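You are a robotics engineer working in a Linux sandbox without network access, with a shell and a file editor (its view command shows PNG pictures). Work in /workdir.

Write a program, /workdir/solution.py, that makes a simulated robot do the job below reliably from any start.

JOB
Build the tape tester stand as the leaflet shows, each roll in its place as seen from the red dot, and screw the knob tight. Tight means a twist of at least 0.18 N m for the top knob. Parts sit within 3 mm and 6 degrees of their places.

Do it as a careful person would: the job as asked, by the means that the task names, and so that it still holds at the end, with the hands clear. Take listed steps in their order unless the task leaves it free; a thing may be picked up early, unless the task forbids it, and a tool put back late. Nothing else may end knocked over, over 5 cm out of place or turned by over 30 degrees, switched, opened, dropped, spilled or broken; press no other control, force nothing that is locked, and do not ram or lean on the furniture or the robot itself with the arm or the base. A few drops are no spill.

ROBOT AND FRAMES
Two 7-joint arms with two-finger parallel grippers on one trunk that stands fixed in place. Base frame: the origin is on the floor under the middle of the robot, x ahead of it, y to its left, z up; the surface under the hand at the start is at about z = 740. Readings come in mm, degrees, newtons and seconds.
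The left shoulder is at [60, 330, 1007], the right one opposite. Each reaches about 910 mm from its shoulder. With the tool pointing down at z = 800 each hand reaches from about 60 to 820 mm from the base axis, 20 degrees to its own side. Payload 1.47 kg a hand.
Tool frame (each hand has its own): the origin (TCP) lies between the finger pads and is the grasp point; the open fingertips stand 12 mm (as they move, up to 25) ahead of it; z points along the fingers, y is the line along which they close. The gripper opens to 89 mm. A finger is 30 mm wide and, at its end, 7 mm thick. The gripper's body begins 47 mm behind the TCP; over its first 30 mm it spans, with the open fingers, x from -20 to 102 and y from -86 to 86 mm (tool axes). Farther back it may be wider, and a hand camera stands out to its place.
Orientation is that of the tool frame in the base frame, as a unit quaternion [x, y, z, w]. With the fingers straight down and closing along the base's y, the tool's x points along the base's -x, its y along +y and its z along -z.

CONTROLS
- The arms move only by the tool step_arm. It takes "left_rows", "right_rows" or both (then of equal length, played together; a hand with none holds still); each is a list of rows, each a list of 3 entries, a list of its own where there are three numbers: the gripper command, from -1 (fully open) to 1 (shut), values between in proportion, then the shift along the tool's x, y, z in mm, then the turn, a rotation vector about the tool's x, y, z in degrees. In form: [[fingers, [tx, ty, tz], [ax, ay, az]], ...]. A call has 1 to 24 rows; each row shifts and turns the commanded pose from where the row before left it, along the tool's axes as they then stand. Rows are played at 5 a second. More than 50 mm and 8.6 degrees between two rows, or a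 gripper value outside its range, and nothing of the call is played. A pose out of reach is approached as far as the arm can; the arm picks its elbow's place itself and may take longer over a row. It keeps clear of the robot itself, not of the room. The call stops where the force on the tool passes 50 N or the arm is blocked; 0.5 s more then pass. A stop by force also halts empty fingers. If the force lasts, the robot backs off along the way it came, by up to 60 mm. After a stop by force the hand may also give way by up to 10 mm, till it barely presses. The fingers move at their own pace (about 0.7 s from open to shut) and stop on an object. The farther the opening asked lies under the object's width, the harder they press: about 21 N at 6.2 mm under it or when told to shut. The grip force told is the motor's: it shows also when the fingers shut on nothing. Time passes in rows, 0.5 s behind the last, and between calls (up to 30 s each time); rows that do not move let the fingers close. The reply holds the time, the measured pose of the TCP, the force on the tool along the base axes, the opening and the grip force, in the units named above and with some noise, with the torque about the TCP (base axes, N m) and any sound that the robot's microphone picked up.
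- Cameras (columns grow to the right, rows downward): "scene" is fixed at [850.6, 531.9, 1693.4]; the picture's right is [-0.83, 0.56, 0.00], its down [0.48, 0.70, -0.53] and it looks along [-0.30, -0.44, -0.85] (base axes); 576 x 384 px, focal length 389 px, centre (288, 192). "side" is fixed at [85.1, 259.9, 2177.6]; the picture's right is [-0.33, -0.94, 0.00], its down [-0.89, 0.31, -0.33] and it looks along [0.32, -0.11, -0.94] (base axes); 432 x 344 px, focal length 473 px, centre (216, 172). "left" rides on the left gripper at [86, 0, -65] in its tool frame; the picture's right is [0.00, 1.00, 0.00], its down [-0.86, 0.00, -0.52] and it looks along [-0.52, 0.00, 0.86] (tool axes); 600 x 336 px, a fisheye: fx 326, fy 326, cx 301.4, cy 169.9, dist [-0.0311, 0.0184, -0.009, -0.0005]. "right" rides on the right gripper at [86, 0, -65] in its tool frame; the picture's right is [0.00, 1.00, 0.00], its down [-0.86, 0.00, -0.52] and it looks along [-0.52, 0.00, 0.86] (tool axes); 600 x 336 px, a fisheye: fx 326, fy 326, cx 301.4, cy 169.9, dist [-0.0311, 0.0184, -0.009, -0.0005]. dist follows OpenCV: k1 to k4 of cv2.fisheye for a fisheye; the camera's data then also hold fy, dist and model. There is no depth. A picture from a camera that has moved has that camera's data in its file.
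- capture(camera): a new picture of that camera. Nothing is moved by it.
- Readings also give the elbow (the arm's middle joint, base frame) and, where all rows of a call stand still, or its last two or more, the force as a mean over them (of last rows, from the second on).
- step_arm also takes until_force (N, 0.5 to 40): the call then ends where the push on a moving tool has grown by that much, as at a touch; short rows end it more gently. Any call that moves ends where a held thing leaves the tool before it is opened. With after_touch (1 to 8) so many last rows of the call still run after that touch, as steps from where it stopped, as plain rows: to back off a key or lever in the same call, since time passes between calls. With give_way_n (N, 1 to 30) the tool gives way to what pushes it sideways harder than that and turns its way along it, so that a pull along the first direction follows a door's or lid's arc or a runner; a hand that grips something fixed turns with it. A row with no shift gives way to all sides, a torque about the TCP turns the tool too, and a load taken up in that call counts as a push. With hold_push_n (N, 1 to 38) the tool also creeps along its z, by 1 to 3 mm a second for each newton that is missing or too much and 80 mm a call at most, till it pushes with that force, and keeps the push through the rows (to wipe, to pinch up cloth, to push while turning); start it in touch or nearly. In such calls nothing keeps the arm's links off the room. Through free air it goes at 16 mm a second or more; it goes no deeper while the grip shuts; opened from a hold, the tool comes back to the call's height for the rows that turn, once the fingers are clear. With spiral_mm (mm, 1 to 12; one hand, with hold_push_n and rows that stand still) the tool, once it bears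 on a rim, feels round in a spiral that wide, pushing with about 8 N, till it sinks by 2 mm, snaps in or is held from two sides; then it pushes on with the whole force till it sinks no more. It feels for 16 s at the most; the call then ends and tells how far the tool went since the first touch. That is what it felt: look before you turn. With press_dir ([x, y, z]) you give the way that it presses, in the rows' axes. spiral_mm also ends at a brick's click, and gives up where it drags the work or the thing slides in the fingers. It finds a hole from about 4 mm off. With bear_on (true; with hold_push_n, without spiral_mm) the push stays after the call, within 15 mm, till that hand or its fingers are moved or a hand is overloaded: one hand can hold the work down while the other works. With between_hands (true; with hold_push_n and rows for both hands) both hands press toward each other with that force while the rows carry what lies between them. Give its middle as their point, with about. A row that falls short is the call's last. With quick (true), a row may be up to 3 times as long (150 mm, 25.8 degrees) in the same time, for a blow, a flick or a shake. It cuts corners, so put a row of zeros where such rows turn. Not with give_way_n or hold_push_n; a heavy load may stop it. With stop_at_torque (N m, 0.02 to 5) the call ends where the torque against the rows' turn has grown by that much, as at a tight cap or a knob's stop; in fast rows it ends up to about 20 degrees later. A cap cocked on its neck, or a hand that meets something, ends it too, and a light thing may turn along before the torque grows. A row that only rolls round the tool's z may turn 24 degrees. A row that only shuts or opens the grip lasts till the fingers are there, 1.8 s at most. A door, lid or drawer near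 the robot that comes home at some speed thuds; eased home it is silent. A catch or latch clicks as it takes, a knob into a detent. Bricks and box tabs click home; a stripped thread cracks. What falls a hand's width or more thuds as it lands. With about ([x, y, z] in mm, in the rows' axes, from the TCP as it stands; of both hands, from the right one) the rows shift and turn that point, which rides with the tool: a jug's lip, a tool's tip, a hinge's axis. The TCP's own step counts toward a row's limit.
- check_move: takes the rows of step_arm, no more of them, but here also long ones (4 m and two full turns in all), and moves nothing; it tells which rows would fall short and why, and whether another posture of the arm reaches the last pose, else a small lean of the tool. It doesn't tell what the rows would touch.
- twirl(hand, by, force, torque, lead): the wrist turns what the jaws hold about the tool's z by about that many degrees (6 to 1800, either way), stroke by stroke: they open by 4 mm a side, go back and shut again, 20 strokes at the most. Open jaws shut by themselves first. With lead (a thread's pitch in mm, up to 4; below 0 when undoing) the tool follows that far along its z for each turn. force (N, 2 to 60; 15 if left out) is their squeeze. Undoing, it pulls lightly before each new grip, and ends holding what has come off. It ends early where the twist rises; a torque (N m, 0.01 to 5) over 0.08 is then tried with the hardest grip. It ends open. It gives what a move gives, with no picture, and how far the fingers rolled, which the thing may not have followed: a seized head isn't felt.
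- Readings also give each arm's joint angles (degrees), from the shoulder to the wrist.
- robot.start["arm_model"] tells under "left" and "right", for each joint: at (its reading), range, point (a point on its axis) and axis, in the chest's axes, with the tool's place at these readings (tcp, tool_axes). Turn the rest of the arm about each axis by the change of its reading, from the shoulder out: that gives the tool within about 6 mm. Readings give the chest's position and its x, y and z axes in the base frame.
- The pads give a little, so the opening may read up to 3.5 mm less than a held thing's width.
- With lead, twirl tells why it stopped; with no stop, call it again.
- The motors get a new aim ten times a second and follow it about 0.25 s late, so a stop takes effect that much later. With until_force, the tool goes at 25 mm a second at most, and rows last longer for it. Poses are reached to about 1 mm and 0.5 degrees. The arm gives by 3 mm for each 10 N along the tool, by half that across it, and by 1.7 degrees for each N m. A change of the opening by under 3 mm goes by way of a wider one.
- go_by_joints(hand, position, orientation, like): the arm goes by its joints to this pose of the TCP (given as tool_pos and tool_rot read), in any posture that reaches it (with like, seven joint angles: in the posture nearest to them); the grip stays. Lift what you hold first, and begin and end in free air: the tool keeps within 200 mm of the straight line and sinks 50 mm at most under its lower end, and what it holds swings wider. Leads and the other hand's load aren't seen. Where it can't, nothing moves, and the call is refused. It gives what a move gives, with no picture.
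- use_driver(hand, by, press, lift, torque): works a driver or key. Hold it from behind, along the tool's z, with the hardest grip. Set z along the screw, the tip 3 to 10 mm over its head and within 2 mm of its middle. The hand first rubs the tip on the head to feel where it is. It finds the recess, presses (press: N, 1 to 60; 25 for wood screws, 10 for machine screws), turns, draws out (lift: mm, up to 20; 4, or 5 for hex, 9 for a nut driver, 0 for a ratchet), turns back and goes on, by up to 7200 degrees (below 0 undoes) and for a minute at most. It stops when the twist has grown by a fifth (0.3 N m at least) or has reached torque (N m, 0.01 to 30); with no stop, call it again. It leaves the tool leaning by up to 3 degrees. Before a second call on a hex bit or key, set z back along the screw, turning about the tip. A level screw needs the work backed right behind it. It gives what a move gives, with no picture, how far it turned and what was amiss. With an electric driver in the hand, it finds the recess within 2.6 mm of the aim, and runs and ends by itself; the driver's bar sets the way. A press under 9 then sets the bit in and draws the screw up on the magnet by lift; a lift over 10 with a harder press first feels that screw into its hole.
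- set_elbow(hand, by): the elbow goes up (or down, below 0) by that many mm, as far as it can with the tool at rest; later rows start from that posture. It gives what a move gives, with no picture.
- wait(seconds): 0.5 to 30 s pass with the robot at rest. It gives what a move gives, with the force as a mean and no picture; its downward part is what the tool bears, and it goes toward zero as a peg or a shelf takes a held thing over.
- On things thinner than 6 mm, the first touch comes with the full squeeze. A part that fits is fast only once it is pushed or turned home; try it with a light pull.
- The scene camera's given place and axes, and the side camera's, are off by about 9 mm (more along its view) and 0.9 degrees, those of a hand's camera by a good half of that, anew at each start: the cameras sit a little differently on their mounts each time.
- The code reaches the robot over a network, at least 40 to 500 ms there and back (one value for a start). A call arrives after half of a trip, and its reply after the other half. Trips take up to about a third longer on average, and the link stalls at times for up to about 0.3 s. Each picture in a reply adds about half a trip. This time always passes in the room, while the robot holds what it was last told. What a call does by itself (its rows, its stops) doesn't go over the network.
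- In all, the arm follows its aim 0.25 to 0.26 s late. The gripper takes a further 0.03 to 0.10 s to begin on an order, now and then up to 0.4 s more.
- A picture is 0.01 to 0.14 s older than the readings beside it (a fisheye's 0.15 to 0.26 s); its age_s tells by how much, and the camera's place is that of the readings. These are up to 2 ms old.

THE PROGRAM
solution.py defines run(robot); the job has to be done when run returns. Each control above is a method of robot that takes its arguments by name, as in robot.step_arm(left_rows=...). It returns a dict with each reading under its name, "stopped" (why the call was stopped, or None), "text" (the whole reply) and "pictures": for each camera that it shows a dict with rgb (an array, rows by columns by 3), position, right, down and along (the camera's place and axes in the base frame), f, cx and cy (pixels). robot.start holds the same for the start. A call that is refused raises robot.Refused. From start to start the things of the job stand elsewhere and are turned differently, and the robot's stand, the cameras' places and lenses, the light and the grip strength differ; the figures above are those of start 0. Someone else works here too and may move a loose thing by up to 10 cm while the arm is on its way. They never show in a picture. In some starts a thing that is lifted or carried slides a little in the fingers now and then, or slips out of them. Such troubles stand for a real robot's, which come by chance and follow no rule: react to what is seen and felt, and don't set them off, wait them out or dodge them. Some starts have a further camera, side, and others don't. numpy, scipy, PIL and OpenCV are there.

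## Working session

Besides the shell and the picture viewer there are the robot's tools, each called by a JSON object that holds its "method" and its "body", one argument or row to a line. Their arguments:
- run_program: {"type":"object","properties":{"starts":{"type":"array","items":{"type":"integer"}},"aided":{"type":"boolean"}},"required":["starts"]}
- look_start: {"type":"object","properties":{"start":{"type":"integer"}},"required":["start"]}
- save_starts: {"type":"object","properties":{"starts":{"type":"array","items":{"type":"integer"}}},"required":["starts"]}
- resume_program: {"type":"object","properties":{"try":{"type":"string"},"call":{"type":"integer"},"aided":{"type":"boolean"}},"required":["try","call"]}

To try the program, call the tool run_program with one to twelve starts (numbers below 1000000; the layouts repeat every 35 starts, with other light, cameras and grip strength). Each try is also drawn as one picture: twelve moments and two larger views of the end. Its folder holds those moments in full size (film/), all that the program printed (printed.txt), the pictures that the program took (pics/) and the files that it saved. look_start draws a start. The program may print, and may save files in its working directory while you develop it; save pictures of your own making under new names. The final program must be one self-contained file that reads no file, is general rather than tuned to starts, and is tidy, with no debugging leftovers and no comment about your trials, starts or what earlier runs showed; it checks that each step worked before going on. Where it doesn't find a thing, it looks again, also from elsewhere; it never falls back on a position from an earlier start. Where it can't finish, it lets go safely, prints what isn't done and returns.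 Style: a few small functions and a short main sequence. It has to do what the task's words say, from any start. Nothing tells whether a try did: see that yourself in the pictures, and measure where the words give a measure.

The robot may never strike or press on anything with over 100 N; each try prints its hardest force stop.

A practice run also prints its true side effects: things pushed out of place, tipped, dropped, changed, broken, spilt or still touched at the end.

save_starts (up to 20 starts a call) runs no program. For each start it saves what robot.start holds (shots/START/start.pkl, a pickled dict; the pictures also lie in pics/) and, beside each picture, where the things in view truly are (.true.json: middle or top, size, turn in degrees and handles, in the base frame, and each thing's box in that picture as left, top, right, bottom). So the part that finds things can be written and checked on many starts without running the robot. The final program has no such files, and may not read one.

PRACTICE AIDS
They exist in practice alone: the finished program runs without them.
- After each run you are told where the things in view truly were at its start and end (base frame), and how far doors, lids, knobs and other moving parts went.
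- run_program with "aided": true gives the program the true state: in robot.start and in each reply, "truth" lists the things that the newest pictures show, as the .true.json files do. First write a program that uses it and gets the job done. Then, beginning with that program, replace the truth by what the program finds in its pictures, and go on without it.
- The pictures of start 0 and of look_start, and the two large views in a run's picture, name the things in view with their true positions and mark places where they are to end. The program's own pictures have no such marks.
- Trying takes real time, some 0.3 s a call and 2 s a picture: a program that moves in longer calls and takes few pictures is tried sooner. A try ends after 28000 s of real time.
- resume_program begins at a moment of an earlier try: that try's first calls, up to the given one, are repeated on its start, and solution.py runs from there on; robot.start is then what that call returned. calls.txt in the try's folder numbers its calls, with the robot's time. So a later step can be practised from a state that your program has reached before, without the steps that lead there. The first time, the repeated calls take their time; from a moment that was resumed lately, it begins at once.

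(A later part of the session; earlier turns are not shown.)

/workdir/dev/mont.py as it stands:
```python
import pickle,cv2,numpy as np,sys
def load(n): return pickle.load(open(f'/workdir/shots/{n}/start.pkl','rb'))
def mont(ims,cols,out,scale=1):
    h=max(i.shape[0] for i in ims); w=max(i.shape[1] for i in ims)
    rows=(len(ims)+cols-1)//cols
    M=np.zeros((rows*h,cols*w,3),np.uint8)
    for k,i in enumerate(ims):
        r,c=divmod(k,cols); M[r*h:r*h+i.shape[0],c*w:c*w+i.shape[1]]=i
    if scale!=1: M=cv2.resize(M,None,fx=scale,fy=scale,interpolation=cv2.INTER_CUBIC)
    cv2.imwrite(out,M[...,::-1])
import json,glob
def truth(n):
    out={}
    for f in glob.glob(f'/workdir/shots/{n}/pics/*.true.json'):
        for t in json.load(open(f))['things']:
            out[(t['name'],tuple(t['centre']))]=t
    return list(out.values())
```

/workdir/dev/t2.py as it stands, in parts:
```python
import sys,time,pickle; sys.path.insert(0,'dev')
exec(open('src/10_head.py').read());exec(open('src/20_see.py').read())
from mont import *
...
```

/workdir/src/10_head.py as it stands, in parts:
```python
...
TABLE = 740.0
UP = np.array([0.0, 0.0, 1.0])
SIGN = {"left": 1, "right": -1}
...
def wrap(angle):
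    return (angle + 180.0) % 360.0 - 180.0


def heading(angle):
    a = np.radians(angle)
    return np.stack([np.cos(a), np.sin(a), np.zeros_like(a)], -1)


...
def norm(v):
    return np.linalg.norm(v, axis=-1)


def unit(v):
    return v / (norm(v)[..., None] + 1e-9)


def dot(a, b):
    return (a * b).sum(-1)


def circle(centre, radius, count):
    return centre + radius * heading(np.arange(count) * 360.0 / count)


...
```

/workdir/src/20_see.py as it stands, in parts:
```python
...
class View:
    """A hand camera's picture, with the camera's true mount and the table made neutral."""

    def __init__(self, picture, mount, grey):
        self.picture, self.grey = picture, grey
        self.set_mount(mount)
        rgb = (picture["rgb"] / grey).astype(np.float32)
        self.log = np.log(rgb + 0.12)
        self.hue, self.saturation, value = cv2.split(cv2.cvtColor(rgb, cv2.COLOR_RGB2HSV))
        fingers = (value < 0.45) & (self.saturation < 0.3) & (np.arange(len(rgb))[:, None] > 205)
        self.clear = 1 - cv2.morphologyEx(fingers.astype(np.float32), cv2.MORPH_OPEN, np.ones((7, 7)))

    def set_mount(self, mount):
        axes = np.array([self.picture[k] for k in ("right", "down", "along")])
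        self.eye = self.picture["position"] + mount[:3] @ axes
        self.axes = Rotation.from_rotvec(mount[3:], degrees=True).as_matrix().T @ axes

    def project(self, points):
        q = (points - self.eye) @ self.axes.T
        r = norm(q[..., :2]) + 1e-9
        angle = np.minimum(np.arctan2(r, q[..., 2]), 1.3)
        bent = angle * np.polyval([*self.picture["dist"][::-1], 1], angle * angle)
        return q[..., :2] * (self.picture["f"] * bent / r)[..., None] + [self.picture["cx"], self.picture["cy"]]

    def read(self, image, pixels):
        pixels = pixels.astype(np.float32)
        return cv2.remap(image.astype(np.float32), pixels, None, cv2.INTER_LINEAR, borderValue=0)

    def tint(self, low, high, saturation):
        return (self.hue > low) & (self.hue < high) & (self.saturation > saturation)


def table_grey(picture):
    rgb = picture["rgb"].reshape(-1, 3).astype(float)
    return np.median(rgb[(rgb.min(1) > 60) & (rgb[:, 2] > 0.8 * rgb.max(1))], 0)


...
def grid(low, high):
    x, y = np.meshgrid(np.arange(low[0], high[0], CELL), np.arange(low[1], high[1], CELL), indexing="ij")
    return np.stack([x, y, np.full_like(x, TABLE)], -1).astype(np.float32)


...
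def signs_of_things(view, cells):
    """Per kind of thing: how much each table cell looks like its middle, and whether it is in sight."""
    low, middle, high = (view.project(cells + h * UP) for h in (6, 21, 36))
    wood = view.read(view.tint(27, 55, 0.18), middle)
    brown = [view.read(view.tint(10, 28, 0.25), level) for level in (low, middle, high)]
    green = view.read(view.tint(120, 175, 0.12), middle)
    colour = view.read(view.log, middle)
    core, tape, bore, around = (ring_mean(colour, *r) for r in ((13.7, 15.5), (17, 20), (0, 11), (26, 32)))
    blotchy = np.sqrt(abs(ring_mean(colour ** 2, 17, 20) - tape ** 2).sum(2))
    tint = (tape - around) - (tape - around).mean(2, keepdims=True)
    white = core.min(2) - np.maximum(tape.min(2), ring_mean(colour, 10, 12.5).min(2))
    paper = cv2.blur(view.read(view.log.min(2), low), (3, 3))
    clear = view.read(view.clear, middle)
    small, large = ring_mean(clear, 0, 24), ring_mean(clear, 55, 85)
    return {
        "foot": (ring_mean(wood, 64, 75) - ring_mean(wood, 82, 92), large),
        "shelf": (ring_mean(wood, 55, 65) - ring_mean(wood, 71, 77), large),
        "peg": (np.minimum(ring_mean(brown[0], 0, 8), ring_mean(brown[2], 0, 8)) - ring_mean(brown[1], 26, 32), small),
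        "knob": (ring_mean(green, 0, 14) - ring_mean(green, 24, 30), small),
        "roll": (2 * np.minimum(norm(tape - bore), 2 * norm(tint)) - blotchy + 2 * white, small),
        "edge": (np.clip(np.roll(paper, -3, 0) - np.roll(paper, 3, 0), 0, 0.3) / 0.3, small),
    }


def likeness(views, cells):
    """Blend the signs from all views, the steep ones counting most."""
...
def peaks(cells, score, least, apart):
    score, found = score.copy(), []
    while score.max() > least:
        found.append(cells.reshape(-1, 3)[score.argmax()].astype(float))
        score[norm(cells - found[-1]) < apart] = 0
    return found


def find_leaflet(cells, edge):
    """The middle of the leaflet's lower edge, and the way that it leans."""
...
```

View /workdir/view/s.png

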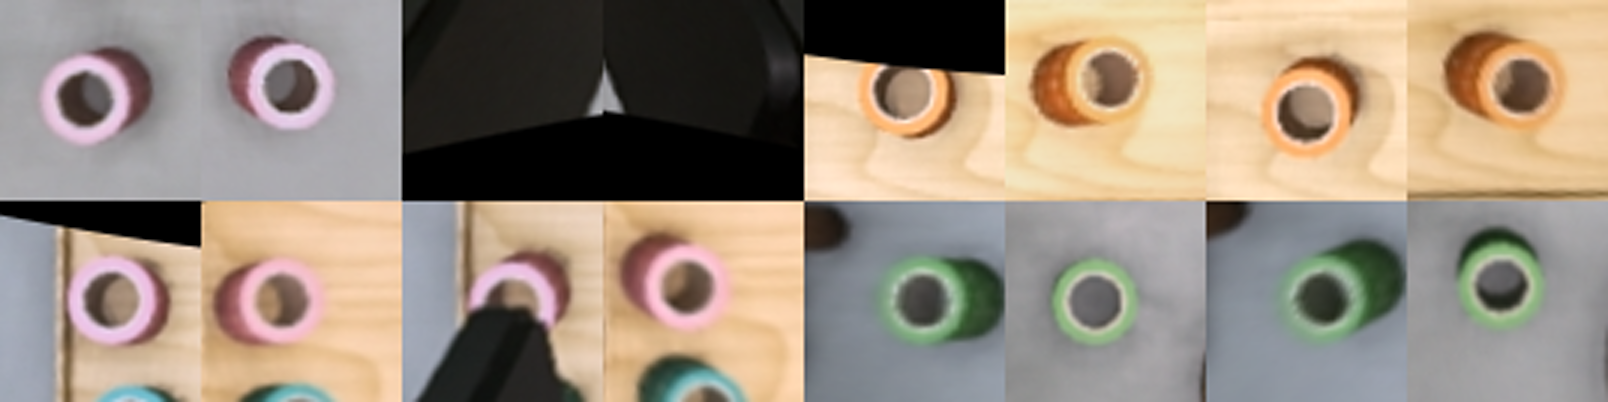

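```bash
cd /workdir; python - <<'E'
s=open('src/20_see.py').read()
s=s.replace('''        rgb = (picture["rgb"] / grey).astype(np.float32)
        self.log = np.log(rgb + 0.12)
        self.hue, self.saturation, value = cv2.split(cv2.cvtColor(rgb, cv2.COLOR_RGB2HSV))
        fingers = (value < 0.45) & (self.saturation < 0.3) & (np.arange(len(rgb))[:, None] > 205)
''','''        self.rgb = (picture["rgb"] / grey).astype(np.float32)
        self.hue, self.saturation, value = cv2.split(cv2.cvtColor(self.rgb, cv2.COLOR_RGB2HSV))
        self.wood = self.tint(27, 62, 0.1) & (self.rgb[..., 0] - self.rgb[..., 2] > 0.22)
        fingers = (value < 0.45) & (self.saturation < 0.35) & (np.arange(len(value))[:, None] > 205)
''').replace("view.read(view.tint(27, 55, 0.18), middle)","view.read(view.wood, middle)")
s=s.replace("colour = view.read(view.log, middle)","colour = np.log(view.read(view.rgb, middle) + 0.12)")
s=s.replace("paper = cv2.blur(view.read(view.log.min(2), low), (3, 3))","paper = cv2.blur(np.log(view.read(view.rgb.min(2), low) + 0.12), (3, 3))")
s=s.replace("    tint = (tape - around) - (tape - around).mean(2, keepdims=True)\n","")
s=s.replace("(2 * np.minimum(norm(tape - bore), 2 * norm(tint)) - blotchy + 2 * white, small)","(2 * np.minimum(norm(tape - bore), norm(tape - around)) - 2 * blotchy + 2 * np.maximum(white, 0), small)")
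open('src/20_see.py','w').write(s)
E
cat > src/30_fit.py <<'E'


# --------------------------------------------------------------- measuring
# A thing's place is [x, y, z, tilt about x, tilt about y, yaw] of the middle of its
# base. Its outline has a row for each edge point: the point, the outward direction,
# the colour that grows outward (none: any change), and the half in which it shows.

ANY, DARK, PALE, WOOD, RED = (0, 0, 0), (0.2, 0.4, 0.4), (-0.3, -0.35, -0.35), (-0.7, 0, 0.7), (-0.7, 0.7, 0)
WHOLE, NEAR, FAR = 0, 1, -1


def loop(height, radius, colour, half=WHOLE, centre=0.0):
    out = circle(0.0, 1.0, int(10 + 1.6 * radius))
    return np.c_[centre + height * UP + radius * out, out, np.tile([*colour, half], (len(out), 1))]


def square(height, width, colour):
    out = np.repeat(circle(0.0, 1.0, 4), 6, 0)
    along = np.tile(np.linspace(-0.35, 0.35, 6), 4)[:, None] * np.cross(UP, out)
    return np.c_[height * UP + width * (out / 2 + along), out, np.tile([*colour, WHOLE], (len(out), 1))]


def slot(tier, index):
    """The middle of a hole's mouth, in the frame of the foot (tier 0) or the shelf (tier 1)."""
    rho, height = ((50.8, 24.0), (43.75, 15.0))[tier]
    return rho * heading(45.0 + 90.0 * index) + height * UP


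def peg_outline(centre=0.0, sunk=0.0):
    return np.vstack([loop(38, 13, DARK, FAR, centre), loop(38, 13, PALE, NEAR, centre),
                      loop(sunk, 13, DARK, NEAR, centre)])


def roll_outline(centre=0.0):
    return np.vstack([loop(20, 13.7, DARK, WHOLE, centre), loop(20, 15.5, PALE, WHOLE, centre),
                      loop(20, 21.5, ANY, WHOLE, centre)])


def deck_outline(tier, pegs=(), rolls=()):
    """The foot or the shelf, with the pegs and rolls that are on it."""
    edges = [loop(15, 68, WOOD)] if tier else [loop(24, 77.9, WOOD), loop(24, 7, RED, WHOLE, 64 * heading(0.0))]
    for index in range(4):
        mouth = slot(tier, index)
        edges.append(roll_outline(mouth) if index in rolls else
                     peg_outline(mouth - 10 * UP, 10) if index in pegs else loop(0, 13.4, DARK, WHOLE, mouth))
    return np.vstack(edges)


OUTLINES = {
    "foot": deck_outline(0),
    "shelf": np.vstack([deck_outline(1), square(51, 12.6, DARK)]),
    "peg": peg_outline(),
    "roll": np.vstack([roll_outline(), loop(0, 21.5, ANY, NEAR)]),
    "knob": np.vstack([loop(20, 15.7, (1, 0, 0), FAR), loop(9, 15.7, (1, 0, 0), NEAR)]),
}


def attitude(place):
    tilt = Rotation.from_rotvec(place[..., 3:6] * [1, 1, 0], degrees=True)
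    return (tilt * Rotation.from_rotvec(place[..., 5:6] * UP, degrees=True)).as_matrix()


def placed(points, place):
    return points @ np.swapaxes(attitude(place), -1, -2) + place[..., None, :3]


def in_sight(view, outline, place):
    """The outline's rows that face the camera inside the picture, and their normals there."""
    points, out = placed(outline[:, :3], place), outline[:, 3:6] @ attitude(place).T
    pixels = view.project(points)
    tangent = view.project(points + np.cross(attitude(place)[:, 2], out)) - pixels
    normals = unit(tangent[:, ::-1] * [1, -1])
    normals *= np.sign(dot(normals, view.project(points + out) - pixels))[:, None]
    facing = dot(out, unit(view.eye - points))
    shown = (outline[:, 9] == WHOLE) | (outline[:, 9] * facing > np.where(outline[:, 9] == NEAR, 0.08, 0.0))
    shown &= ((pixels > 4) & (pixels < np.array(view.rgb.shape[1::-1]) - 5)).all(1)
    return outline[shown], normals[shown]


def contrast(change, outline):
    colour = outline[:, 6:9]
    return np.where(colour.any(1), dot(change, colour), 0.6 * norm(change))


def edges_near(view, outline, place, reach):
    """Look along the outline's normals for edges. Gives the distance to them as a function of the place."""
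    outline, normals = in_sight(view, outline, place)
    pixels = view.project(placed(outline[:, :3], place))
    steps = np.arange(-reach - 2, reach + 2.01, 0.25)
    rgb = view.read(view.rgb, pixels + steps[:, None, None] * normals)
    slope = contrast(4 * gaussian_filter1d(rgb, 2.5, axis=0, order=1), outline)[7:-7]
    best, each = slope[1:-1].argmax(0) + 1, np.arange(len(pixels))
    before, peak, after = (slope[best + k, each] for k in (-1, 0, 1))
    found = (peak >= np.maximum(before, after)) & (peak > 0.012 + 0.02 * rgb.mean((0, 2)))
    shift = steps[7 + best] + 0.125 * (before - after) / np.minimum(before - 2 * peak + after, -1e-9)
    points, normals, edges = outline[found, :3], normals[found], (pixels + shift[:, None] * normals)[found]
    return lambda at: dot(view.project(placed(points, at)) - edges, normals), len(outline)


def rough_fit(view, outline, guess, freedom):
    """Try many places round the guess and keep the one with the most contrast along the outline."""
    outline, normals = in_sight(view, outline, guess)
    random, best = np.random.default_rng(0), guess
    for scale, width in ((1.0, 3.0), (0.4, 2.0), (0.15, 1.5)):
        places = best + scale * random.normal(size=(600, len(freedom))) @ freedom
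        pixels = view.project(placed(outline[:, :3], places))
        outer, inner = (np.log(view.read(view.rgb, pixels + s * width * normals) + 0.12) for s in (1, -1))
        best = places[np.clip(contrast(outer - inner, outline), -0.1, 0.35).mean(1).argmax()]
    return best


def fit(view, outline, guess, freedom):
    """The place that matches the picture, and the share of the outline that it finds there.

    Each row of freedom is a way in which the place may be off, by about that much."""
    if len(in_sight(view, outline, guess)[0]) < 12:
        return guess, 0.0
    place = rough_fit(view, outline, guess, freedom)
    amounts = np.linalg.lstsq(freedom.T, place - guess, rcond=None)[0]
    for reach in (3.0, 2.0, 1.5):
        distance, count = edges_near(view, outline, place, reach)
        amounts = least_squares(lambda u: np.r_[np.arcsinh(distance(guess + u @ freedom) / 0.4), u], amounts,
                                loss="soft_l1", f_scale=1.0).x
        place = guess + amounts @ freedom
    return place, (abs(distance(place)) < 0.9).sum() / count


def freedom(sideways, up=0.0, tilt=0.0, yaw=0.0):
    spread = np.array([sideways, sideways, up, tilt, tilt, yaw])
    return np.diag(spread)[spread > 0]


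def dot_side(view, centre):
    """The direction of the red dot from the foot's middle."""
    rgb = view.read(view.rgb, view.project(circle(centre + 24 * UP, 64.0, 180)[None]))[0]
    redness = np.log((rgb[:, 0] + 0.1) / (rgb[:, 1] + 0.1))
    return 2.0 * gaussian_filter1d(redness, 2, mode="wrap").argmax()


def hole_phase(view, centre):
    """The shelf's yaw, from the four dark holes."""
    light = view.read(view.rgb[..., 0], view.project(circle(centre + 15 * UP, 43.75, 180)[None]))[0]
    return -np.degrees(np.angle(np.fft.rfft(light)[4])) / 4


def solve_mount(views, places):
    """The camera's mount and the foot's place that agree best with all the views."""
    distances = [edges_near(view, OUTLINES["foot"], place, 1.5)[0] for view, place in zip(views, places)]

    def misfit(unknown):
        for view in views:
            view.set_mount(unknown[:6])
        place = np.array([*unknown[6:8], TABLE, 0, 0, unknown[8]])
        return np.concatenate([distance(place) for distance in distances] + [unknown[:6] / [20, 20, 20, 2, 2, 2]])

    start = least_squares(misfit, np.r_[np.zeros(6), places[0][[0, 1, 5]]]).x
    best = least_squares(misfit, start, loss="cauchy", f_scale=0.3)
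    return best.x[:6], np.array([*best.x[6:8], TABLE, 0, 0, best.x[8]]), np.median(abs(misfit(best.x)))
E
cat > dev/base.py <<'E'
import sys,time,pickle,glob; sys.path.insert(0,'/workdir/dev')
for f in sorted(glob.glob('/workdir/src/[0-8]*.py')): exec(compile(open(f).read(),f,'exec'))
from mont import *
np.set_printoptions(suppress=True,precision=2,linewidth=200)
def draw(view,items,zoom=3,box=None):
    im=cv2.resize(np.ascontiguousarray(view.picture['rgb']),None,fx=zoom,fy=zoom,interpolation=cv2.INTER_CUBIC)
    allp=[]
    for o,p in items:
        o,_=in_sight(view,o,p)
        px=view.project(placed(o[:,:3],p));allp.append(px)
        for u in px: cv2.circle(im,tuple(np.round((u+.5)*zoom-.5).astype(int)),1,(0,255,255),-1)
    if box:
        c=np.clip(np.vstack(allp).mean(0),box,[600-box,336-box]).astype(int)
        im=im[(c[1]-box)*zoom:(c[1]+box)*zoom,(c[0]-box)*zoom:(c[0]+box)*zoom]
    return im
E
cat > dev/t_cal.py <<'E'
exec(open('/workdir/dev/base.py').read())
M={}
for n in (1,2,6,12):
    S=pickle.load(open(f'runs/008_start{n}/shots.pkl','rb'))
    grey={s['side']:table_grey(s['pic']) for s in S[:2]}
    V=[View(s['pic'],np.zeros(6),grey[s['side']]) for s in S[:4]]
    cells=grid([280,-640],[990,640]);L=likeness(V,cells);c=peaks(cells,L['foot'],.6,60)[0]
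    print(n,c,[t for t in truth(n) if 'foot' in t['name']][0]['centre'])
    for side in SIGN:
        t=time.time()
        C=[View(s['pic'],np.zeros(6),grey[side]) for s in S[4:] if s['side']==side]
        P=[]
        for v in C:
            p,q=fit(v,loop(24,77.9,WOOD),np.r_[c,0,0,0],freedom(6,3));p[5]=dot_side(v,p[:3])
            if P: p[5]=P[0][5]+wrap(p[5]-P[0][5])
            p,q2=fit(v,OUTLINES['foot'],p,freedom(1,2,1,3));P.append(p);print('   ',p,round(q,2),round(q2,2))
        for sel in ([0,1,2,3],[0,2,3,4],[0,1,2,3,4]):
            for v in C: v.set_mount(np.zeros(6))
            m,p,r=solve_mount([C[i] for i in sel],[P[i] for i in sel]);print('  ',side,sel,m,p,round(r,2))
        print(time.time()-t)
        M[n,side]=m,grey[side],p
pickle.dump(M,open('dev/M008.pkl','wb'))
E
python dev/t_cal.py
```

```text
1 [505.  102.5 740. ] [504.0, 101.0, 817.0]
    [505.41 103.04 731.22  -0.44  -0.39 280.13] 0.97 0.97
    [504.19 102.35 730.68   0.05  -0.69 280.22] 1.0 0.97
    [499.74 100.81 731.38   0.36   0.2  280.09] 0.98 0.93
    [504.74  96.02 732.15  -0.35   0.48 280.  ] 0.91 0.89
    [504.99  96.87 731.62  -0.33   0.52 279.97] 0.89 0.89
   left [0, 1, 2, 3] [-0.36  0.97 -9.02 -0.27  0.41  0.27] [502.91 100.94 740.     0.     0.   280.09] 0.14
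   left [0, 2, 3, 4] [-0.48  1.56 -8.97 -0.16  0.41  0.41] [502.98 100.9  740.     0.     0.   279.97] 0.13
   left [0, 1, 2, 3, 4] [-0.56  1.38 -8.98 -0.19  0.43  0.38] [502.94 100.96 740.     0.     0.   279.98] 0.14
0.9003944396972656
    [500.62  93.99 744.66  -0.5    0.06 279.77] 0.96 0.91
    [506.96  94.97 744.32  -0.26  -0.67 279.71] 1.0 0.96
    [509.04 104.01 744.44   0.13  -0.43 279.86] 0.96 0.96
    [498.53 106.03 744.27   0.18   0.35 279.97] 0.85 0.91
    [499.11 105.95 744.11   0.34   0.32 280.  ] 0.87 0.9
   right [0, 1, 2, 3] [-4.57 -2.74  4.01 -0.2  -0.43 -0.18] [502.94 100.56 740.     0.     0.   279.77] 0.13
   right [0, 2, 3, 4] [-4.57 -2.43  3.98 -0.15 -0.44 -0.17] [502.97 100.57 740.     0.     0.   279.77] 0.13
   right [0, 1, 2, 3, 4] [-4.53 -2.5   3.98 -0.15 -0.44 -0.17] [502.93 100.56 740.     0.     0.   279.77] 0.13
0.93105149269104
2 [605.5  60.5 740. ] [609.0, 55.0, 817.0]
    [609.35  51.89 740.98  -0.12  -0.14 180.74] 0.95 0.98
    [611.21  53.72 741.65  -0.23  -0.07 180.74] 1.0 0.97
    [611.2   57.48 740.66   0.39   0.11 180.76] 0.97 0.9
    [606.72  57.01 739.84  -0.17   0.37 180.78] 0.94 0.86
    [607.93  57.88 740.13  -0.02   0.31 180.77] 0.92 0.82
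   left [0, 1, 2, 3] [ 0.42  1.64  2.13 -0.11 -0.17  0.64] [609.21  55.11 740.     0.     0.   180.13] 0.17
   left [0, 2, 3, 4] [ 0.74  1.33  2.12 -0.18 -0.26  0.73] [609.27  55.08 740.     0.     0.   180.03] 0.15
   left [0, 1, 2, 3, 4] [ 0.72  1.21  2.13 -0.2  -0.25  0.72] [609.23  55.15 740.     0.     0.   180.03] 0.17
0.9223015308380127
    [610.82  48.8  752.21   0.17   0.33 180.19] 0.96 0.91
    [612.22  51.97 753.41   0.02  -0.04 180.24] 1.0 0.96
    [612.61  61.46 752.2    0.08  -0.03 180.33] 0.95 0.95
    [600.16  57.42 750.75   0.25  -0.13 180.27] 0.91 0.9
    [601.54  57.75 738.65   0.45  -1.59  23.37] 0.37 0.21
   right [0, 1, 2, 3] [-3.67 -1.23 13.37  0.17 -0.15 -0.14] [609.32  55.35 740.     0.     0.   180.32] 0.19
   right [0, 2, 3, 4] [-2.11 -0.67 13.39  0.29 -0.68  0.58] [609.37  55.44 740.     0.     0.   179.44] 0.19
   right [0, 1, 2, 3, 4] [-3.67 -1.23 13.37  0.17 -0.15 -0.14] [609.32  55.35 740.     0.     0.   180.32] 0.2
1.2151947021484375
6 [586. -25. 740.] [586.0, -27.0, 817.0]
    [588.05 -26.57 739.41  -0.19   0.36 179.41] 0.96 0.97
    [586.73 -25.49 738.77  -0.74   0.03 179.34] 1.0 0.97
    [585.19 -25.93 739.31  -0.12  -0.07 179.49] 0.97 0.92
    [585.79 -28.43 739.37   0.17   0.   179.6 ] 0.91 0.87
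    [586.34 -27.93 739.02   0.26  -0.05 179.59] 0.84 0.84
   left [0, 1, 2, 3] [ 3.39 -1.3  -1.2  -0.22 -0.44  0.19] [586.51 -26.72 740.     0.     0.   179.09] 0.14
   left [0, 2, 3, 4] [ 3.65 -0.65 -1.24 -0.11 -0.53  0.35] [586.54 -26.73 740.     0.     0.   178.92] 0.15
   left [0, 1, 2, 3, 4] [ 3.56 -0.8  -1.27 -0.13 -0.5   0.31] [586.53 -26.66 740.     0.     0.   178.96] 0.15
0.9119133949279785
    [588.08 -30.01 735.75  -0.04  -0.42 179.  ] 0.98 0.92
    [590.68 -25.24 736.83   0.47  -0.39 179.12] 1.0 0.97
    [586.63 -22.79 735.66   0.38   0.4  179.13] 0.97 0.99
    [583.3  -25.69 735.08  -0.36   0.44 179.02] 0.94 0.94
    [583.41 -25.56 734.53  -0.29   0.45 178.98] 0.93 0.94
   right [0, 1, 2, 3] [-3.17  3.18 -2.27 -0.43  0.4  -0.11] [585.98 -26.67 740.     0.     0.   179.36] 0.15
   right [0, 2, 3, 4] [-2.77  3.25 -2.37 -0.43  0.28  0.06] [586.01 -26.64 740.     0.     0.   179.15] 0.13
   right [0, 1, 2, 3, 4] [-2.87  3.12 -2.36 -0.45  0.31  0.02] [585.93 -26.62 740.     0.     0.   179.19] 0.15
0.9521808624267578
12 [469.  192.5 740. ] [469.0, 187.0, 817.0]
    [472.23 183.21 738.48  -0.12  -0.55 144.7 ] 0.98 0.92
    [473.   187.53 739.6    0.13  -0.32 144.93] 1.0 0.99
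    [468.41 190.47 738.36   0.22   0.4  144.8 ] 0.98 0.99
    [465.13 185.52 737.83  -0.57   0.53 144.54] 0.91 0.94
    [465.16 186.54 737.96  -0.54   0.45 144.65] 0.84 0.93
   left [0, 1, 2, 3] [ 0.26  3.15  0.16 -0.04  0.43  0.54] [469.01 186.22 740.     0.     0.   144.47] 0.15
   left [0, 2, 3, 4] [-0.15  3.88  0.06  0.08  0.55  0.42] [468.99 186.22 740.     0.     0.   144.67] 0.16
   left [0, 1, 2, 3, 4] [0.16 3.82 0.09 0.08 0.47 0.45] [468.96 186.21 740.     0.     0.   144.59] 0.16
0.9572639465332031
    [474.08 189.28 745.67   0.2   -0.47 144.82] 0.96 0.94
    [467.2  189.99 746.47   0.48  -0.27 145.02] 1.0 1.0
    [463.28 187.47 745.91   0.11   0.52 144.92] 0.96 0.93
    [466.98 180.38 744.6   -0.61   0.06 144.7 ] 0.93 0.91
    [466.88 181.72 744.31  -0.49   0.12 144.82] 0.87 0.88
   right [0, 1, 2, 3] [ 2.36 -1.9   6.45 -0.45  0.25  0.56] [469.04 186.46 740.     0.     0.   144.47] 0.15
   right [0, 2, 3, 4] [ 2.94 -1.41  6.22 -0.37  0.1   0.64] [469.   186.49 740.     0.     0.   144.34] 0.18
   right [0, 1, 2, 3, 4] [ 2.84 -1.41  6.32 -0.37  0.13  0.63] [468.98 186.47 740.     0.     0.   144.37] 0.17
1.0909340381622314
```

```bash
cd /workdir; cat > dev/t3.py <<'E'
exec(open('/workdir/dev/base.py').read())
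np.set_printoptions(precision=5)
S=pickle.load(open(f'runs/008_start6/shots.pkl','rb'))
for s in S[4:9]:
    p=s['pic'];r=s['r'];sd=s['side']
    R=Rotation.from_quat(r[sd+'_tool_rot']).as_matrix()
    A=np.array([p['right'],p['down'],p['along']])
    print(r[sd+'_tool_pos'],r[sd+'_tool_rot'],p['position'],(p['position']-r[sd+'_tool_pos'])@R,(A@R).ravel())
print({k:v for k,v in p.items() if k!='rgb'})
print(r)
E
python dev/t3.py
```

```text
[585.9, -27.4, 960.3] [-0.616, 0.788, 0.0, 0.001] [ 565.2 -110.7 1024.4] [ 85.73235  -0.09907 -64.23507] [-0.00074  0.99995  0.00067 -0.85573 -0.00036 -0.51735 -0.51736 -0.00089  0.85582]
[577.4, -21.2, 939.7] [0.942, -0.289, 0.166, 0.051] [ 627.   -53.8 1029.7] [ 86.54058  -0.81393 -64.28829] [ 0.00023  0.99996 -0.00062 -0.85553 -0.00028 -0.51767 -0.51769  0.00072  0.85557]
[586.4, -27.2, 960.1] [0.952, 0.307, -0.002, 0.0] [ 657.3   23.8 1024.2] [ 87.09274  -0.05066 -64.43192] [ 0.00123  1.00001  0.00107 -0.85601  0.00166 -0.51685 -0.51687 -0.00026  0.85607]
[562.2, 5.6, 940.4] [0.45, 0.884, -0.058, 0.115] [504.1  86.9 980.3] [ 86.41981   0.90906 -64.09446] [-0.00087  1.00002  0.00256 -0.85567  0.00057 -0.51744 -0.51749 -0.0027   0.85573]
[521.6, 62.1, 870.3] [0.454, 0.887, -0.04, 0.078] [465.9 140.9 918.3] [ 86.6316    0.89363 -64.11004] [ 0.00054  1.00001  0.00027 -0.85619  0.00071 -0.51675 -0.51671  0.00004  0.85616]
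{'position': array([465.9, 140.9, 918.3]), 'right': array([ 0.8109,  0.5852, -0.0005]), 'down': array([ 0.4409, -0.6102,  0.6583]), 'along': array([ 0.3849, -0.534 , -0.7528]), 'f': 326.0, 'cx': 301.4, 'cy': 169.9, 'fy': 326.0, 'dist': array([-0.0311,  0.0184, -0.009 , -0.0005]), 'model': 'fisheye', 'age_s': 0.238}
{'stopped': None, 'time_s': 37.9, 'left_tool_pos': [521.6, 62.1, 870.3], 'left_tool_rot': [0.454, 0.887, -0.04, 0.078], 'left_force': [-0.7, -0.7, 0.5], 'left_mean force': [0.13, -0.03, 0.05], 'left_torque': [-0.04, 0.03, -0.02], 'left_width': 88.9, 'left_grasp_force': 0.0, 'left_joint angles': [30.6, 13.1, -1.7, 120.2, 7.6, 37.8, 149.1], 'left_elbow': [161.2, 274.2, 1276.6], 'right_tool_pos': [379.5, -329.8, 1149.8], 'right_tool_rot': [1.0, -0.001, 0.001, 0.0], 'right_force': [-1.3, -0.7, -0.6], 'right_mean force': [0.01, -0.03, -0.09], 'right_torque': [-0.01, -0.02, 0.0], 'right_width': 88.8, 'right_grasp_force': 0.0, 'right_joint angles': [0.2, -28.1, -0.2, 113.2, 0.0, 94.7, 0.2], 'right_elbow': [-32.4, -330.5, 1290.3], 'chest position': [0.1, -0.1, 1007.0], 'chest axes': [[1.0, 0.0, 0.0], [0.0, 1.0, 0.0], [0.0, 0.0, 1.0]], 'truth': [{'name': 'tester stand foot', 'centre': [586.0, -27.0, 817.0], 'size': [156.0, 156.0, 155.0], 'yaw': -91.0, 'tilt': 0, 'foot_top_z': [740.0, 895.0]}, {'name': 'wooden peg', 'centre': [624.0, 391.0, 759.0], 'size': [26.0, 26.0, 38.0], 'yaw': -137.0, 'tilt': 0, 'foot_top_z': [740.0, 778.0]}, {'name': 'red tester roll', 'centre': [655.0, -457.0, 750.0], 'size': [43.0, 43.0, 20.0], 'yaw': -2.0, 'tilt': 0, 'foot_top_z': [740.0, 760.0]}, {'name': 'wooden peg', 'centre': [604.0, 94.0, 759.0], 'size': [26.0, 26.0, 38.0], 'yaw': -95.0, 'tilt': 0, 'foot_top_z': [740.0, 778.0]}, {'name': 'yellow tester roll', 'centre': [648.0, -181.0, 754.0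], 'size': [43.0, 43.0, 20.0], 'yaw': 171.0, 'tilt': 0, 'foot_top_z': [744.0, 764.0]}, {'name': 'wooden peg', 'centre': [682.0, 351.0, 759.0], 'size': [26.0, 26.0, 38.0], 'yaw': -33.0, 'tilt': 0, 'foot_top_z': [740.0, 778.0]}, {'name': 'green tester roll', 'centre': [760.0, -360.0, 754.0], 'size': [43.0, 43.0, 20.0], 'yaw': -94.0, 'tilt': 0, 'foot_top_z': [744.0, 764.0]}, {'name': 'wooden peg', 'centre': [705.0, -31.0, 759.0], 'size': [26.0, 26.0, 38.0], 'yaw': 141.0, 'tilt': 0, 'foot_top_z': [740.0, 778.0]}, {'name': 'blue tester roll', 'centre': [757.0, -267.0, 754.0], 'size': [43.0, 43.0, 20.0], 'yaw': -104.0, 'tilt': 0, 'foot_top_z': [744.0, 764.0]}, {'name': 'round shelf', 'centre': [755.0, 88.0, 765.0], 'size': [135.0, 135.0, 51.0], 'yaw': -90.0, 'tilt': 0, 'foot_top_z': [740.0, 791.0]}, {'name': 'wooden peg', 'centre': [769.0, 232.0, 763.0], 'size': [26.0, 26.0, 38.0], 'yaw': 101.0, 'tilt': 0, 'foot_top_z': [744.0, 782.0]}, {'name': 'pink tester roll', 'centre': [641.0, -319.0, 754.0], 'size': [43.0, 43.0, 20.0], 'yaw': -179.0, 'tilt': 0, 'foot_top_z': [744.0, 764.0]}, {'name': 'wooden peg', 'centre': [506.0, 317.0, 759.0], 'size': [26.0, 26.0, 38.0], 'yaw': -160.0, 'tilt': 0, 'foot_top_z': [740.0, 778.0]}, {'name': 'orange tester roll', 'centre': [451.0, -396.0, 750.0], 'size': [43.0, 43.0, 20.0], 'yaw': 141.0, 'tilt': 0, 'foot_top_z': [740.0, 760.0]}, {'name': 'wooden peg', 'centre': [904.0, 223.0, 759.0], 'size': [26.0, 26.0, 38.0], 'yaw': 156.0, 'tilt': 0, 'foot_top_z': [740.0, 778.0]}, {'name': 'teal tester roll', 'centre': [613.0, -247.0, 754.0], 'size': [43.0, 43.0, 20.0], 'yaw': 103.0, 'tilt': 0, 'foot_top_z': [744.0, 764.0]}]}
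```

```bash
cd /workdir; cat > dev/t3.py <<'E'
exec(open('/workdir/dev/base.py').read())
for n in (1,2,6,12):
    S=pickle.load(open(f'runs/008_start{n}/shots.pkl','rb'))
    for side in SIGN:
        D=[]
        for s in S:
            p=s['pic'];r=s['r'];sd=s['side']
            if sd!=side: continue
            R=Rotation.from_quat(r[sd+'_tool_rot']).as_matrix()
            D.append(p['position']-r[sd+'_tool_pos']-R@[86,0,-65])
        print(n,side,np.array(D).T.round(1).tolist())
S=pickle.load(open(f'runs/007_start0/shots.pkl','rb'))
for side in SIGN:
    D=[s['pic']['position']-s['r'][side+'_tool_pos']-Rotation.from_quat(s['r'][side+'_tool_rot']).as_matrix()@[86,0,-65] for s in S if s['side']==side]
    print(np.array(D).T.round(1))
E
python dev/t3.py
```

```text
1 left [[-0.2, -0.0, -0.6, -0.2, -0.1, -0.8, -0.8], [0.2, 0.3, -0.2, 0.2, 0.5, 0.2, 0.2], [-0.4, -0.6, -0.4, -0.4, -0.3, -0.7, -0.8]]
1 right [[-0.3, -0.1, 0.0, -0.3, -0.5, -0.5, -0.9], [-0.2, -0.4, -0.5, 0.0, 0.4, -0.4, 0.2], [-0.2, -0.4, -0.2, -0.2, -0.4, -0.5, -0.2]]
2 left [[0.7, 0.6, 0.5, 0.8, 0.6, 0.4, 0.3], [-0.5, -0.3, -0.8, -0.5, -0.2, -0.4, -0.7], [-0.2, -0.3, -0.4, -0.3, -0.6, -0.5, -0.8]]
2 right [[0.9, 1.0, 0.8, 0.8, 0.5, 0.2, 0.2], [-0.3, -0.0, -0.3, 0.3, 0.2, -0.5, -0.4], [-0.1, -0.1, -0.3, -0.2, 0.1, -0.3, -0.4]]
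6 left [[1.1, 0.9, 0.2, 1.1, 0.9, 0.6, 0.5], [0.6, 0.3, 0.2, 0.3, 0.7, 0.7, 0.9], [-0.5, -0.7, -0.8, -0.5, -0.6, -1.0, -1.0]]
6 right [[0.5, 0.7, 0.3, 0.1, 0.2, -0.1, -0.2], [0.6, 0.8, 0.2, 1.0, 1.0, 0.6, 0.5], [-0.1, -0.4, -0.2, -0.3, -0.3, -0.2, -0.3]]
12 left [[0.7, 0.8, 0.4, 1.1, 0.7, 0.7, 0.1], [-0.5, -0.5, -0.6, -0.5, -0.1, -0.2, -0.4], [-0.8, -0.3, -0.4, -0.5, -0.8, -0.5, -0.6]]
12 right [[0.6, 1.3, 0.9, 0.7, 0.2, 0.5, 0.6], [-0.2, 0.3, -0.3, 0.1, 0.2, -0.1, -0.2], [-0.3, -0.1, -0.4, -0.2, -0.3, -0.3, -0.3]]
[[ 0.4  0.5  0.1 -0.2 -0.2  0.4  0.5  0.5  0.6  0.7  0.4  0.6  0.5  0.   0.6  0.2  0.3  0.   0.1  0.2 -0.2  0.   0.1  0.4  0.2]
 [ 0.3  0.4  0.2  0.1  0.4  0.4  0.4  0.3  0.4  0.3  0.2  0.7  0.7  0.8  0.7  1.   0.4  0.7  0.6  0.7  0.3  0.1 -0.   0.2 -0.1]
 [-0.6 -0.8 -0.5 -0.8 -0.9 -0.6 -0.7 -0.4 -0.6 -0.9 -0.5 -0.5 -0.6 -0.9 -0.8 -1.1 -0.5 -0.5 -0.8 -0.6 -0.6 -0.7 -0.4 -0.6 -0.7]]
[[-0.1 -0.1 -0.3 -0.2 -0.6 -0.1  0.   0.1  0.1  0.1]
 [ 0.1  0.1  0.1  0.1  0.1  0.5  0.4  0.5  0.2  0.1]
 [-0.5 -0.4 -0.3 -0.6 -0.7 -0.4 -0.4 -0.3 -0.2 -0.3]]
```

```bash
cd /workdir; cat > dev/t3.py <<'E'
exec(open('/workdir/dev/base.py').read())
M=pickle.load(open('dev/M008.pkl','rb'))
c,s_=np.cos(np.radians(31.14)),np.sin(np.radians(31.14))
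CT=np.array([[0,1,0],[-c,0,-s_],[-s_,0,c]])
for mode in ('cam','tcp'):
  E=[]
  for n in (1,2,6,12):
    S=pickle.load(open(f'runs/008_start{n}/shots.pkl','rb'))
    for side in SIGN:
        m,grey,p0=M[n,side];C=[]
        for s in S[4:]:
            if s['side']!=side: continue
            p=dict(s['pic']);A=np.array([p['right'],p['down'],p['along']]);R=A.T@CT
            if mode=='tcp': p['position']=s['r'][side+'_tool_pos']+R@[86,0,-65]
            C.append(View(p,m,grey))
        P=[fit(v,OUTLINES['foot'],p0,freedom(1,1,.5,1))[0] for v in C]
        m,p,r=solve_mount(C,P)
        e=np.array([fit(v,OUTLINES['foot'],p,freedom(1,1,0,1))[0]-p for v in C]);E.append(e)
        print(mode,n,side,m,p[[0,1,5]],r.round(3))
  print(np.vstack(E).std(0))
E
python dev/t3.py
```

```text
cam 1 left [-0.56  1.38 -8.99 -0.19  0.43  0.38] [502.94 100.96 279.99] 0.142
cam 1 right [-4.54 -2.51  3.98 -0.16 -0.44 -0.17] [502.93 100.56 279.77] 0.134
cam 2 left [ 0.72  1.21  2.13 -0.2  -0.25  0.72] [609.23  55.14 180.03] 0.174
cam 2 right [-3.33 -1.59 13.4   0.1  -0.24 -0.04] [609.3   55.41 180.16] 0.179
cam 6 left [ 3.55 -0.78 -1.27 -0.13 -0.5   0.31] [586.53 -26.67 178.96] 0.155
cam 6 right [-2.88  3.13 -2.36 -0.45  0.31  0.02] [585.93 -26.62 179.19] 0.146
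cam 12 left [0.19 3.87 0.09 0.08 0.47 0.45] [468.96 186.21 144.58] 0.164
cam 12 right [ 2.84 -1.4   6.32 -0.37  0.13  0.63] [468.98 186.47 144.37] 0.17
[0.1  0.08 0.15 0.   0.   0.06]
tcp 1 left [-0.4   0.93 -8.79 -0.16  0.39  0.44] [503.49 100.84 279.91] 0.133
tcp 1 right [-4.85 -2.73  3.99 -0.1  -0.33 -0.32] [503.41 100.75 279.95] 0.151
tcp 2 left [ 1.02  1.11  2.46 -0.11 -0.35  0.82] [608.89  55.44 179.9 ] 0.164
tcp 2 right [-3.2  -2.01 13.35  0.12 -0.32  0.05] [608.78  55.4  180.06] 0.16
tcp 6 left [ 3.51 -1.81 -0.69 -0.19 -0.47  0.27] [586.06 -27.22 179.01] 0.159
tcp 6 right [-2.45  2.63 -2.23 -0.46  0.22  0.13] [586.   -27.2  179.06] 0.141
tcp 12 left [0.61 3.03 0.55 0.04 0.35 0.64] [468.45 186.66 144.36] 0.156
tcp 12 right [ 2.93 -1.35  6.43 -0.28  0.09  0.64] [468.51 186.71 144.34] 0.156
[0.06 0.07 0.13 0.   0.   0.06]
```

```bash
cd /workdir; python - <<'E'
s=open('src/20_see.py').read()
s=s.replace('''    def __init__(self, picture, mount, grey):
        self.picture, self.grey = picture, grey
''','''    def __init__(self, picture, tcp, mount, grey):
        self.picture, self.tcp = picture, tcp
''').replace('''        axes = np.array([self.picture[k] for k in ("right", "down", "along")])
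        self.eye = self.picture["position"] + mount[:3] @ axes
''','''        """The mount is the lens's offset from the TCP and its small turn, both in the stated axes."""
        axes = stated_axes(self.picture)
        self.eye = self.tcp + mount[:3] @ axes
''').replace('''def table_grey(''','''def stated_axes(picture):
    return np.array([picture[k] for k in ("right", "down", "along")])


def table_grey(''')
open('src/20_see.py','w').write(s)
s=open('src/30_fit.py').read()
s=s.replace("def solve_mount(views, places):","def solve_mount(views, places, mount):").replace("[unknown[:6] / [20, 20, 20, 2, 2, 2]]","[(unknown[:6] - mount) / [20, 20, 20, 2, 2, 2]]").replace("np.r_[np.zeros(6), places","np.r_[mount, places")
open('src/30_fit.py','w').write(s)
E
cat >> dev/base.py <<'E'
def mk(s,m,grey): return View(s['pic'],np.array(s['r'][s['side']+'_tool_pos']),m,grey)
def m0(s): return np.r_[stated_axes(s['pic'])@(s['pic']['position']-s['r'][s['side']+'_tool_pos']),0,0,0]
E
cat > dev/t_cal.py <<'E'
exec(open('/workdir/dev/base.py').read())
M={}
for n in (1,2,6,12):
    S=pickle.load(open(f'runs/008_start{n}/shots.pkl','rb'))
    grey={s['side']:table_grey(s['pic']) for s in S[:2]};mo={s['side']:m0(s) for s in S[:2]}
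    c=np.array([t for t in truth(n) if 'foot' in t['name']][0]['centre']);c[2]=740
    for side in SIGN:
        C=[mk(s,mo[side],grey[side]) for s in S[4:] if s['side']==side]
        P=[]
        for v in C:
            p,q=fit(v,loop(24,77.9,WOOD),np.r_[c,0,0,0],freedom(6,7));p[5]=P[0][5] if P else dot_side(v,p[:3])
            p,q2=fit(v,OUTLINES['foot'],p,freedom(1,2,1,3));P.append(p)
        mo[side],p,r=solve_mount(C,P,mo[side]);print(side,mo[side],p,round(r,2))
        M[n,side]=mo[side],grey[side],p
    V=[mk(s,mo[s['side']],grey[s['side']]) for s in S[:4]]
    cells=grid([280,-640],[990,640]);L=likeness(V,cells);T=truth(n)
    lf=find_leaflet(cells,L['edge']);print(n,lf)
    q=cells-lf[1];out=(dot(q,heading(lf[2]))>0)&(abs(dot(q,heading(lf[2]+90)))<215)|(dot(q,heading(lf[2]))>150)
    found={}
    for kind in list(L)[:5]:
        sc=L[kind]*~out
        P=peaks(cells,sc,.1,30)[:11 if kind in('peg','roll') else 2];found[kind]=P
        o=[]
        for p in P:
            i=np.unravel_index(norm(cells-p).argmin(),sc.shape)
            d=min([np.hypot(*(np.array(t['centre'])-p)[:2]) for t in T if kind in t['name']]+[99])
            o.append(f'{sc[i]:.2f}/{d:.0f}'+(f'@{p[0]:.0f},{p[1]:.0f}' if d>12 else ''))
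        print('  ',kind,' '.join(o))
    M[n]=found
pickle.dump(M,open('dev/M008.pkl','wb'))
E
python dev/t_cal.py
```

```text
left [  -0.39  -39.06 -108.89   -0.16    0.39    0.44] [503.49 100.84 740.     0.     0.   279.91] 0.13
right [ -4.87 -42.72 -96.12  -0.1   -0.33  -0.32] [503.41 100.75 740.     0.     0.   279.95] 0.15
1 (np.float64(0.9972874868564903), array([ 284.5, -197.5,  740. ]), np.float64(0.0))
   foot 
   shelf 
   peg 0.99/2
   knob 
   roll 0.11/99@397,284 0.11/99@344,-474
left [  1.03 -38.89 -97.65  -0.11  -0.35   0.82] [608.89  55.44 740.     0.     0.   179.9 ] 0.17
right [ -3.2  -42.   -86.76   0.12  -0.32   0.05] [608.78  55.4  740.     0.     0.   180.05] 0.16
2 (np.float64(0.9971706574689266), array([ 284.5, -208. ,  740. ]), np.float64(0.0))
   foot 0.29/99@290,638 0.23/99@331,592
   shelf 0.35/99@282,638 0.34/99@318,610
   peg 0.97/7 0.97/7
   knob 
   roll 0.16/99@404,338
left [   3.52  -41.83 -100.8    -0.19   -0.47    0.28] [586.06 -27.22 740.     0.     0.   179.01] 0.16
right [  -2.44  -37.36 -102.34   -0.46    0.22    0.13] [586.   -27.2  740.     0.     0.   179.06] 0.14
6 (np.float64(0.9972906235681709), array([284.5, 231.5, 740. ]), np.float64(0.0))
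   foot 0.26/99@403,612 0.23/99@282,562
   shelf 0.29/99@391,600 0.23/99@304,524
   peg 0.39/99@434,-392
   knob 0.25/99@434,-229
   roll 
left [  0.6  -36.94 -99.56   0.05   0.36   0.64] [468.45 186.66 740.     0.     0.   144.37] 0.15
right [  2.94 -41.35 -93.68  -0.28   0.09   0.65] [468.51 186.71 740.     0.     0.   144.34] 0.15
12 (np.float64(0.9972270993666008), array([ 284.5, -212.5,  740. ]), np.float64(0.0))
   foot 0.16/35@434,179 0.13/41@434,209
   shelf 0.15/99@434,188 0.13/99@434,154
   peg 1.00/3 0.99/60@433,388 0.22/99@415,222 0.13/99@412,179
   knob 
   roll 0.32/99@421,222 0.32/99@416,179 0.19/99@434,380
```

```bash
cd /workdir; python - <<'E'
s=open('src/20_see.py').read()
s=s.replace("np.clip(np.roll(paper, -3, 0) - np.roll(paper, 3, 0), 0, 0.3) / 0.3","np.clip(cv2.filter2D(paper, -1, np.c_[[-1.0, 0, 0, 0, 0, 0, 1]]) / 0.3, 0, 1)")
open('src/20_see.py','w').write(s)
E
python dev/t_cal.py | grep -v "^left\|^right"
```

```text
1 (np.float64(0.9837669925258616), array([805., 173., 740.]), np.float64(1.0))
   foot 0.95/1 0.61/99@577,394
   shelf 0.97/3 0.49/99@577,392
   peg 1.00/78@667,354 1.00/4 1.00/2 1.00/4 1.00/1 0.99/3 0.99/1 0.99/2 0.79/99@730,263 0.62/89@667,263 0.44/99@535,-284
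   knob 1.00/99@679,48 0.20/99@565,-42
   roll 1.57/2 1.32/3 1.17/2 1.10/2 1.01/3 0.99/2 0.91/99@721,-106 0.66/1 0.54/99@890,431 0.44/95@532,144 0.43/99@514,42
2 (np.float64(0.9678481683146685), array([850., -46., 740.]), np.float64(2.0))
   foot 0.87/7 0.47/99@752,155
   shelf 0.96/1 0.55/99@618,71
   peg 1.00/4 1.00/4 1.00/68@866,468 1.00/1 0.97/7 0.97/7 0.96/5 0.95/6 0.63/99@631,-121 0.40/99@730,-235 0.37/99@644,-148
   knob 0.69/99@632,222 0.21/99@774,6
   roll 1.50/4 1.39/3 1.27/1 1.20/99@578,-373 1.05/2 0.88/99@644,23 0.71/2 0.66/1 0.52/1 0.44/99@550,56 0.40/99@788,197
6 (np.float64(0.9879613624419765), array([844., -37., 740.]), np.float64(2.0))
   foot 0.92/3 0.47/99@738,248
   shelf 0.91/2 0.46/99@588,-8
   peg 1.00/3 1.00/2 1.00/2 0.99/2 0.98/3 0.98/76@654,281 0.97/5 0.89/5 0.50/99@466,-404 0.46/99@445,-376 0.42/99@638,-322
   knob 0.88/99@451,-226 0.47/99@918,557
   roll 1.78/2 1.69/2 1.39/1 1.30/99@799,-25 0.99/2 0.79/99@622,-64 0.75/3 0.72/2 0.60/99@622,10 0.44/99@786,119 0.43/99@625,392
12 (np.float64(0.9305450015877016), array([805.,  95., 740.]), np.float64(1.0))
   foot 0.95/2 0.46/99@697,214
   shelf 0.97/4 0.46/99@482,196
   peg 1.00/3 1.00/0 1.00/4 1.00/3 0.99/60@433,388 0.98/6 0.97/6 0.97/5 0.64/99@726,-196 0.49/99@722,266 0.32/99@660,256
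   knob 0.99/99@764,80 0.11/99@547,-193
   roll 1.32/2 1.29/3 1.24/2 1.16/2 1.14/2 1.00/99@706,-332 0.76/1 0.61/2 0.44/99@640,510 0.41/99@478,136 0.40/99@628,422
```

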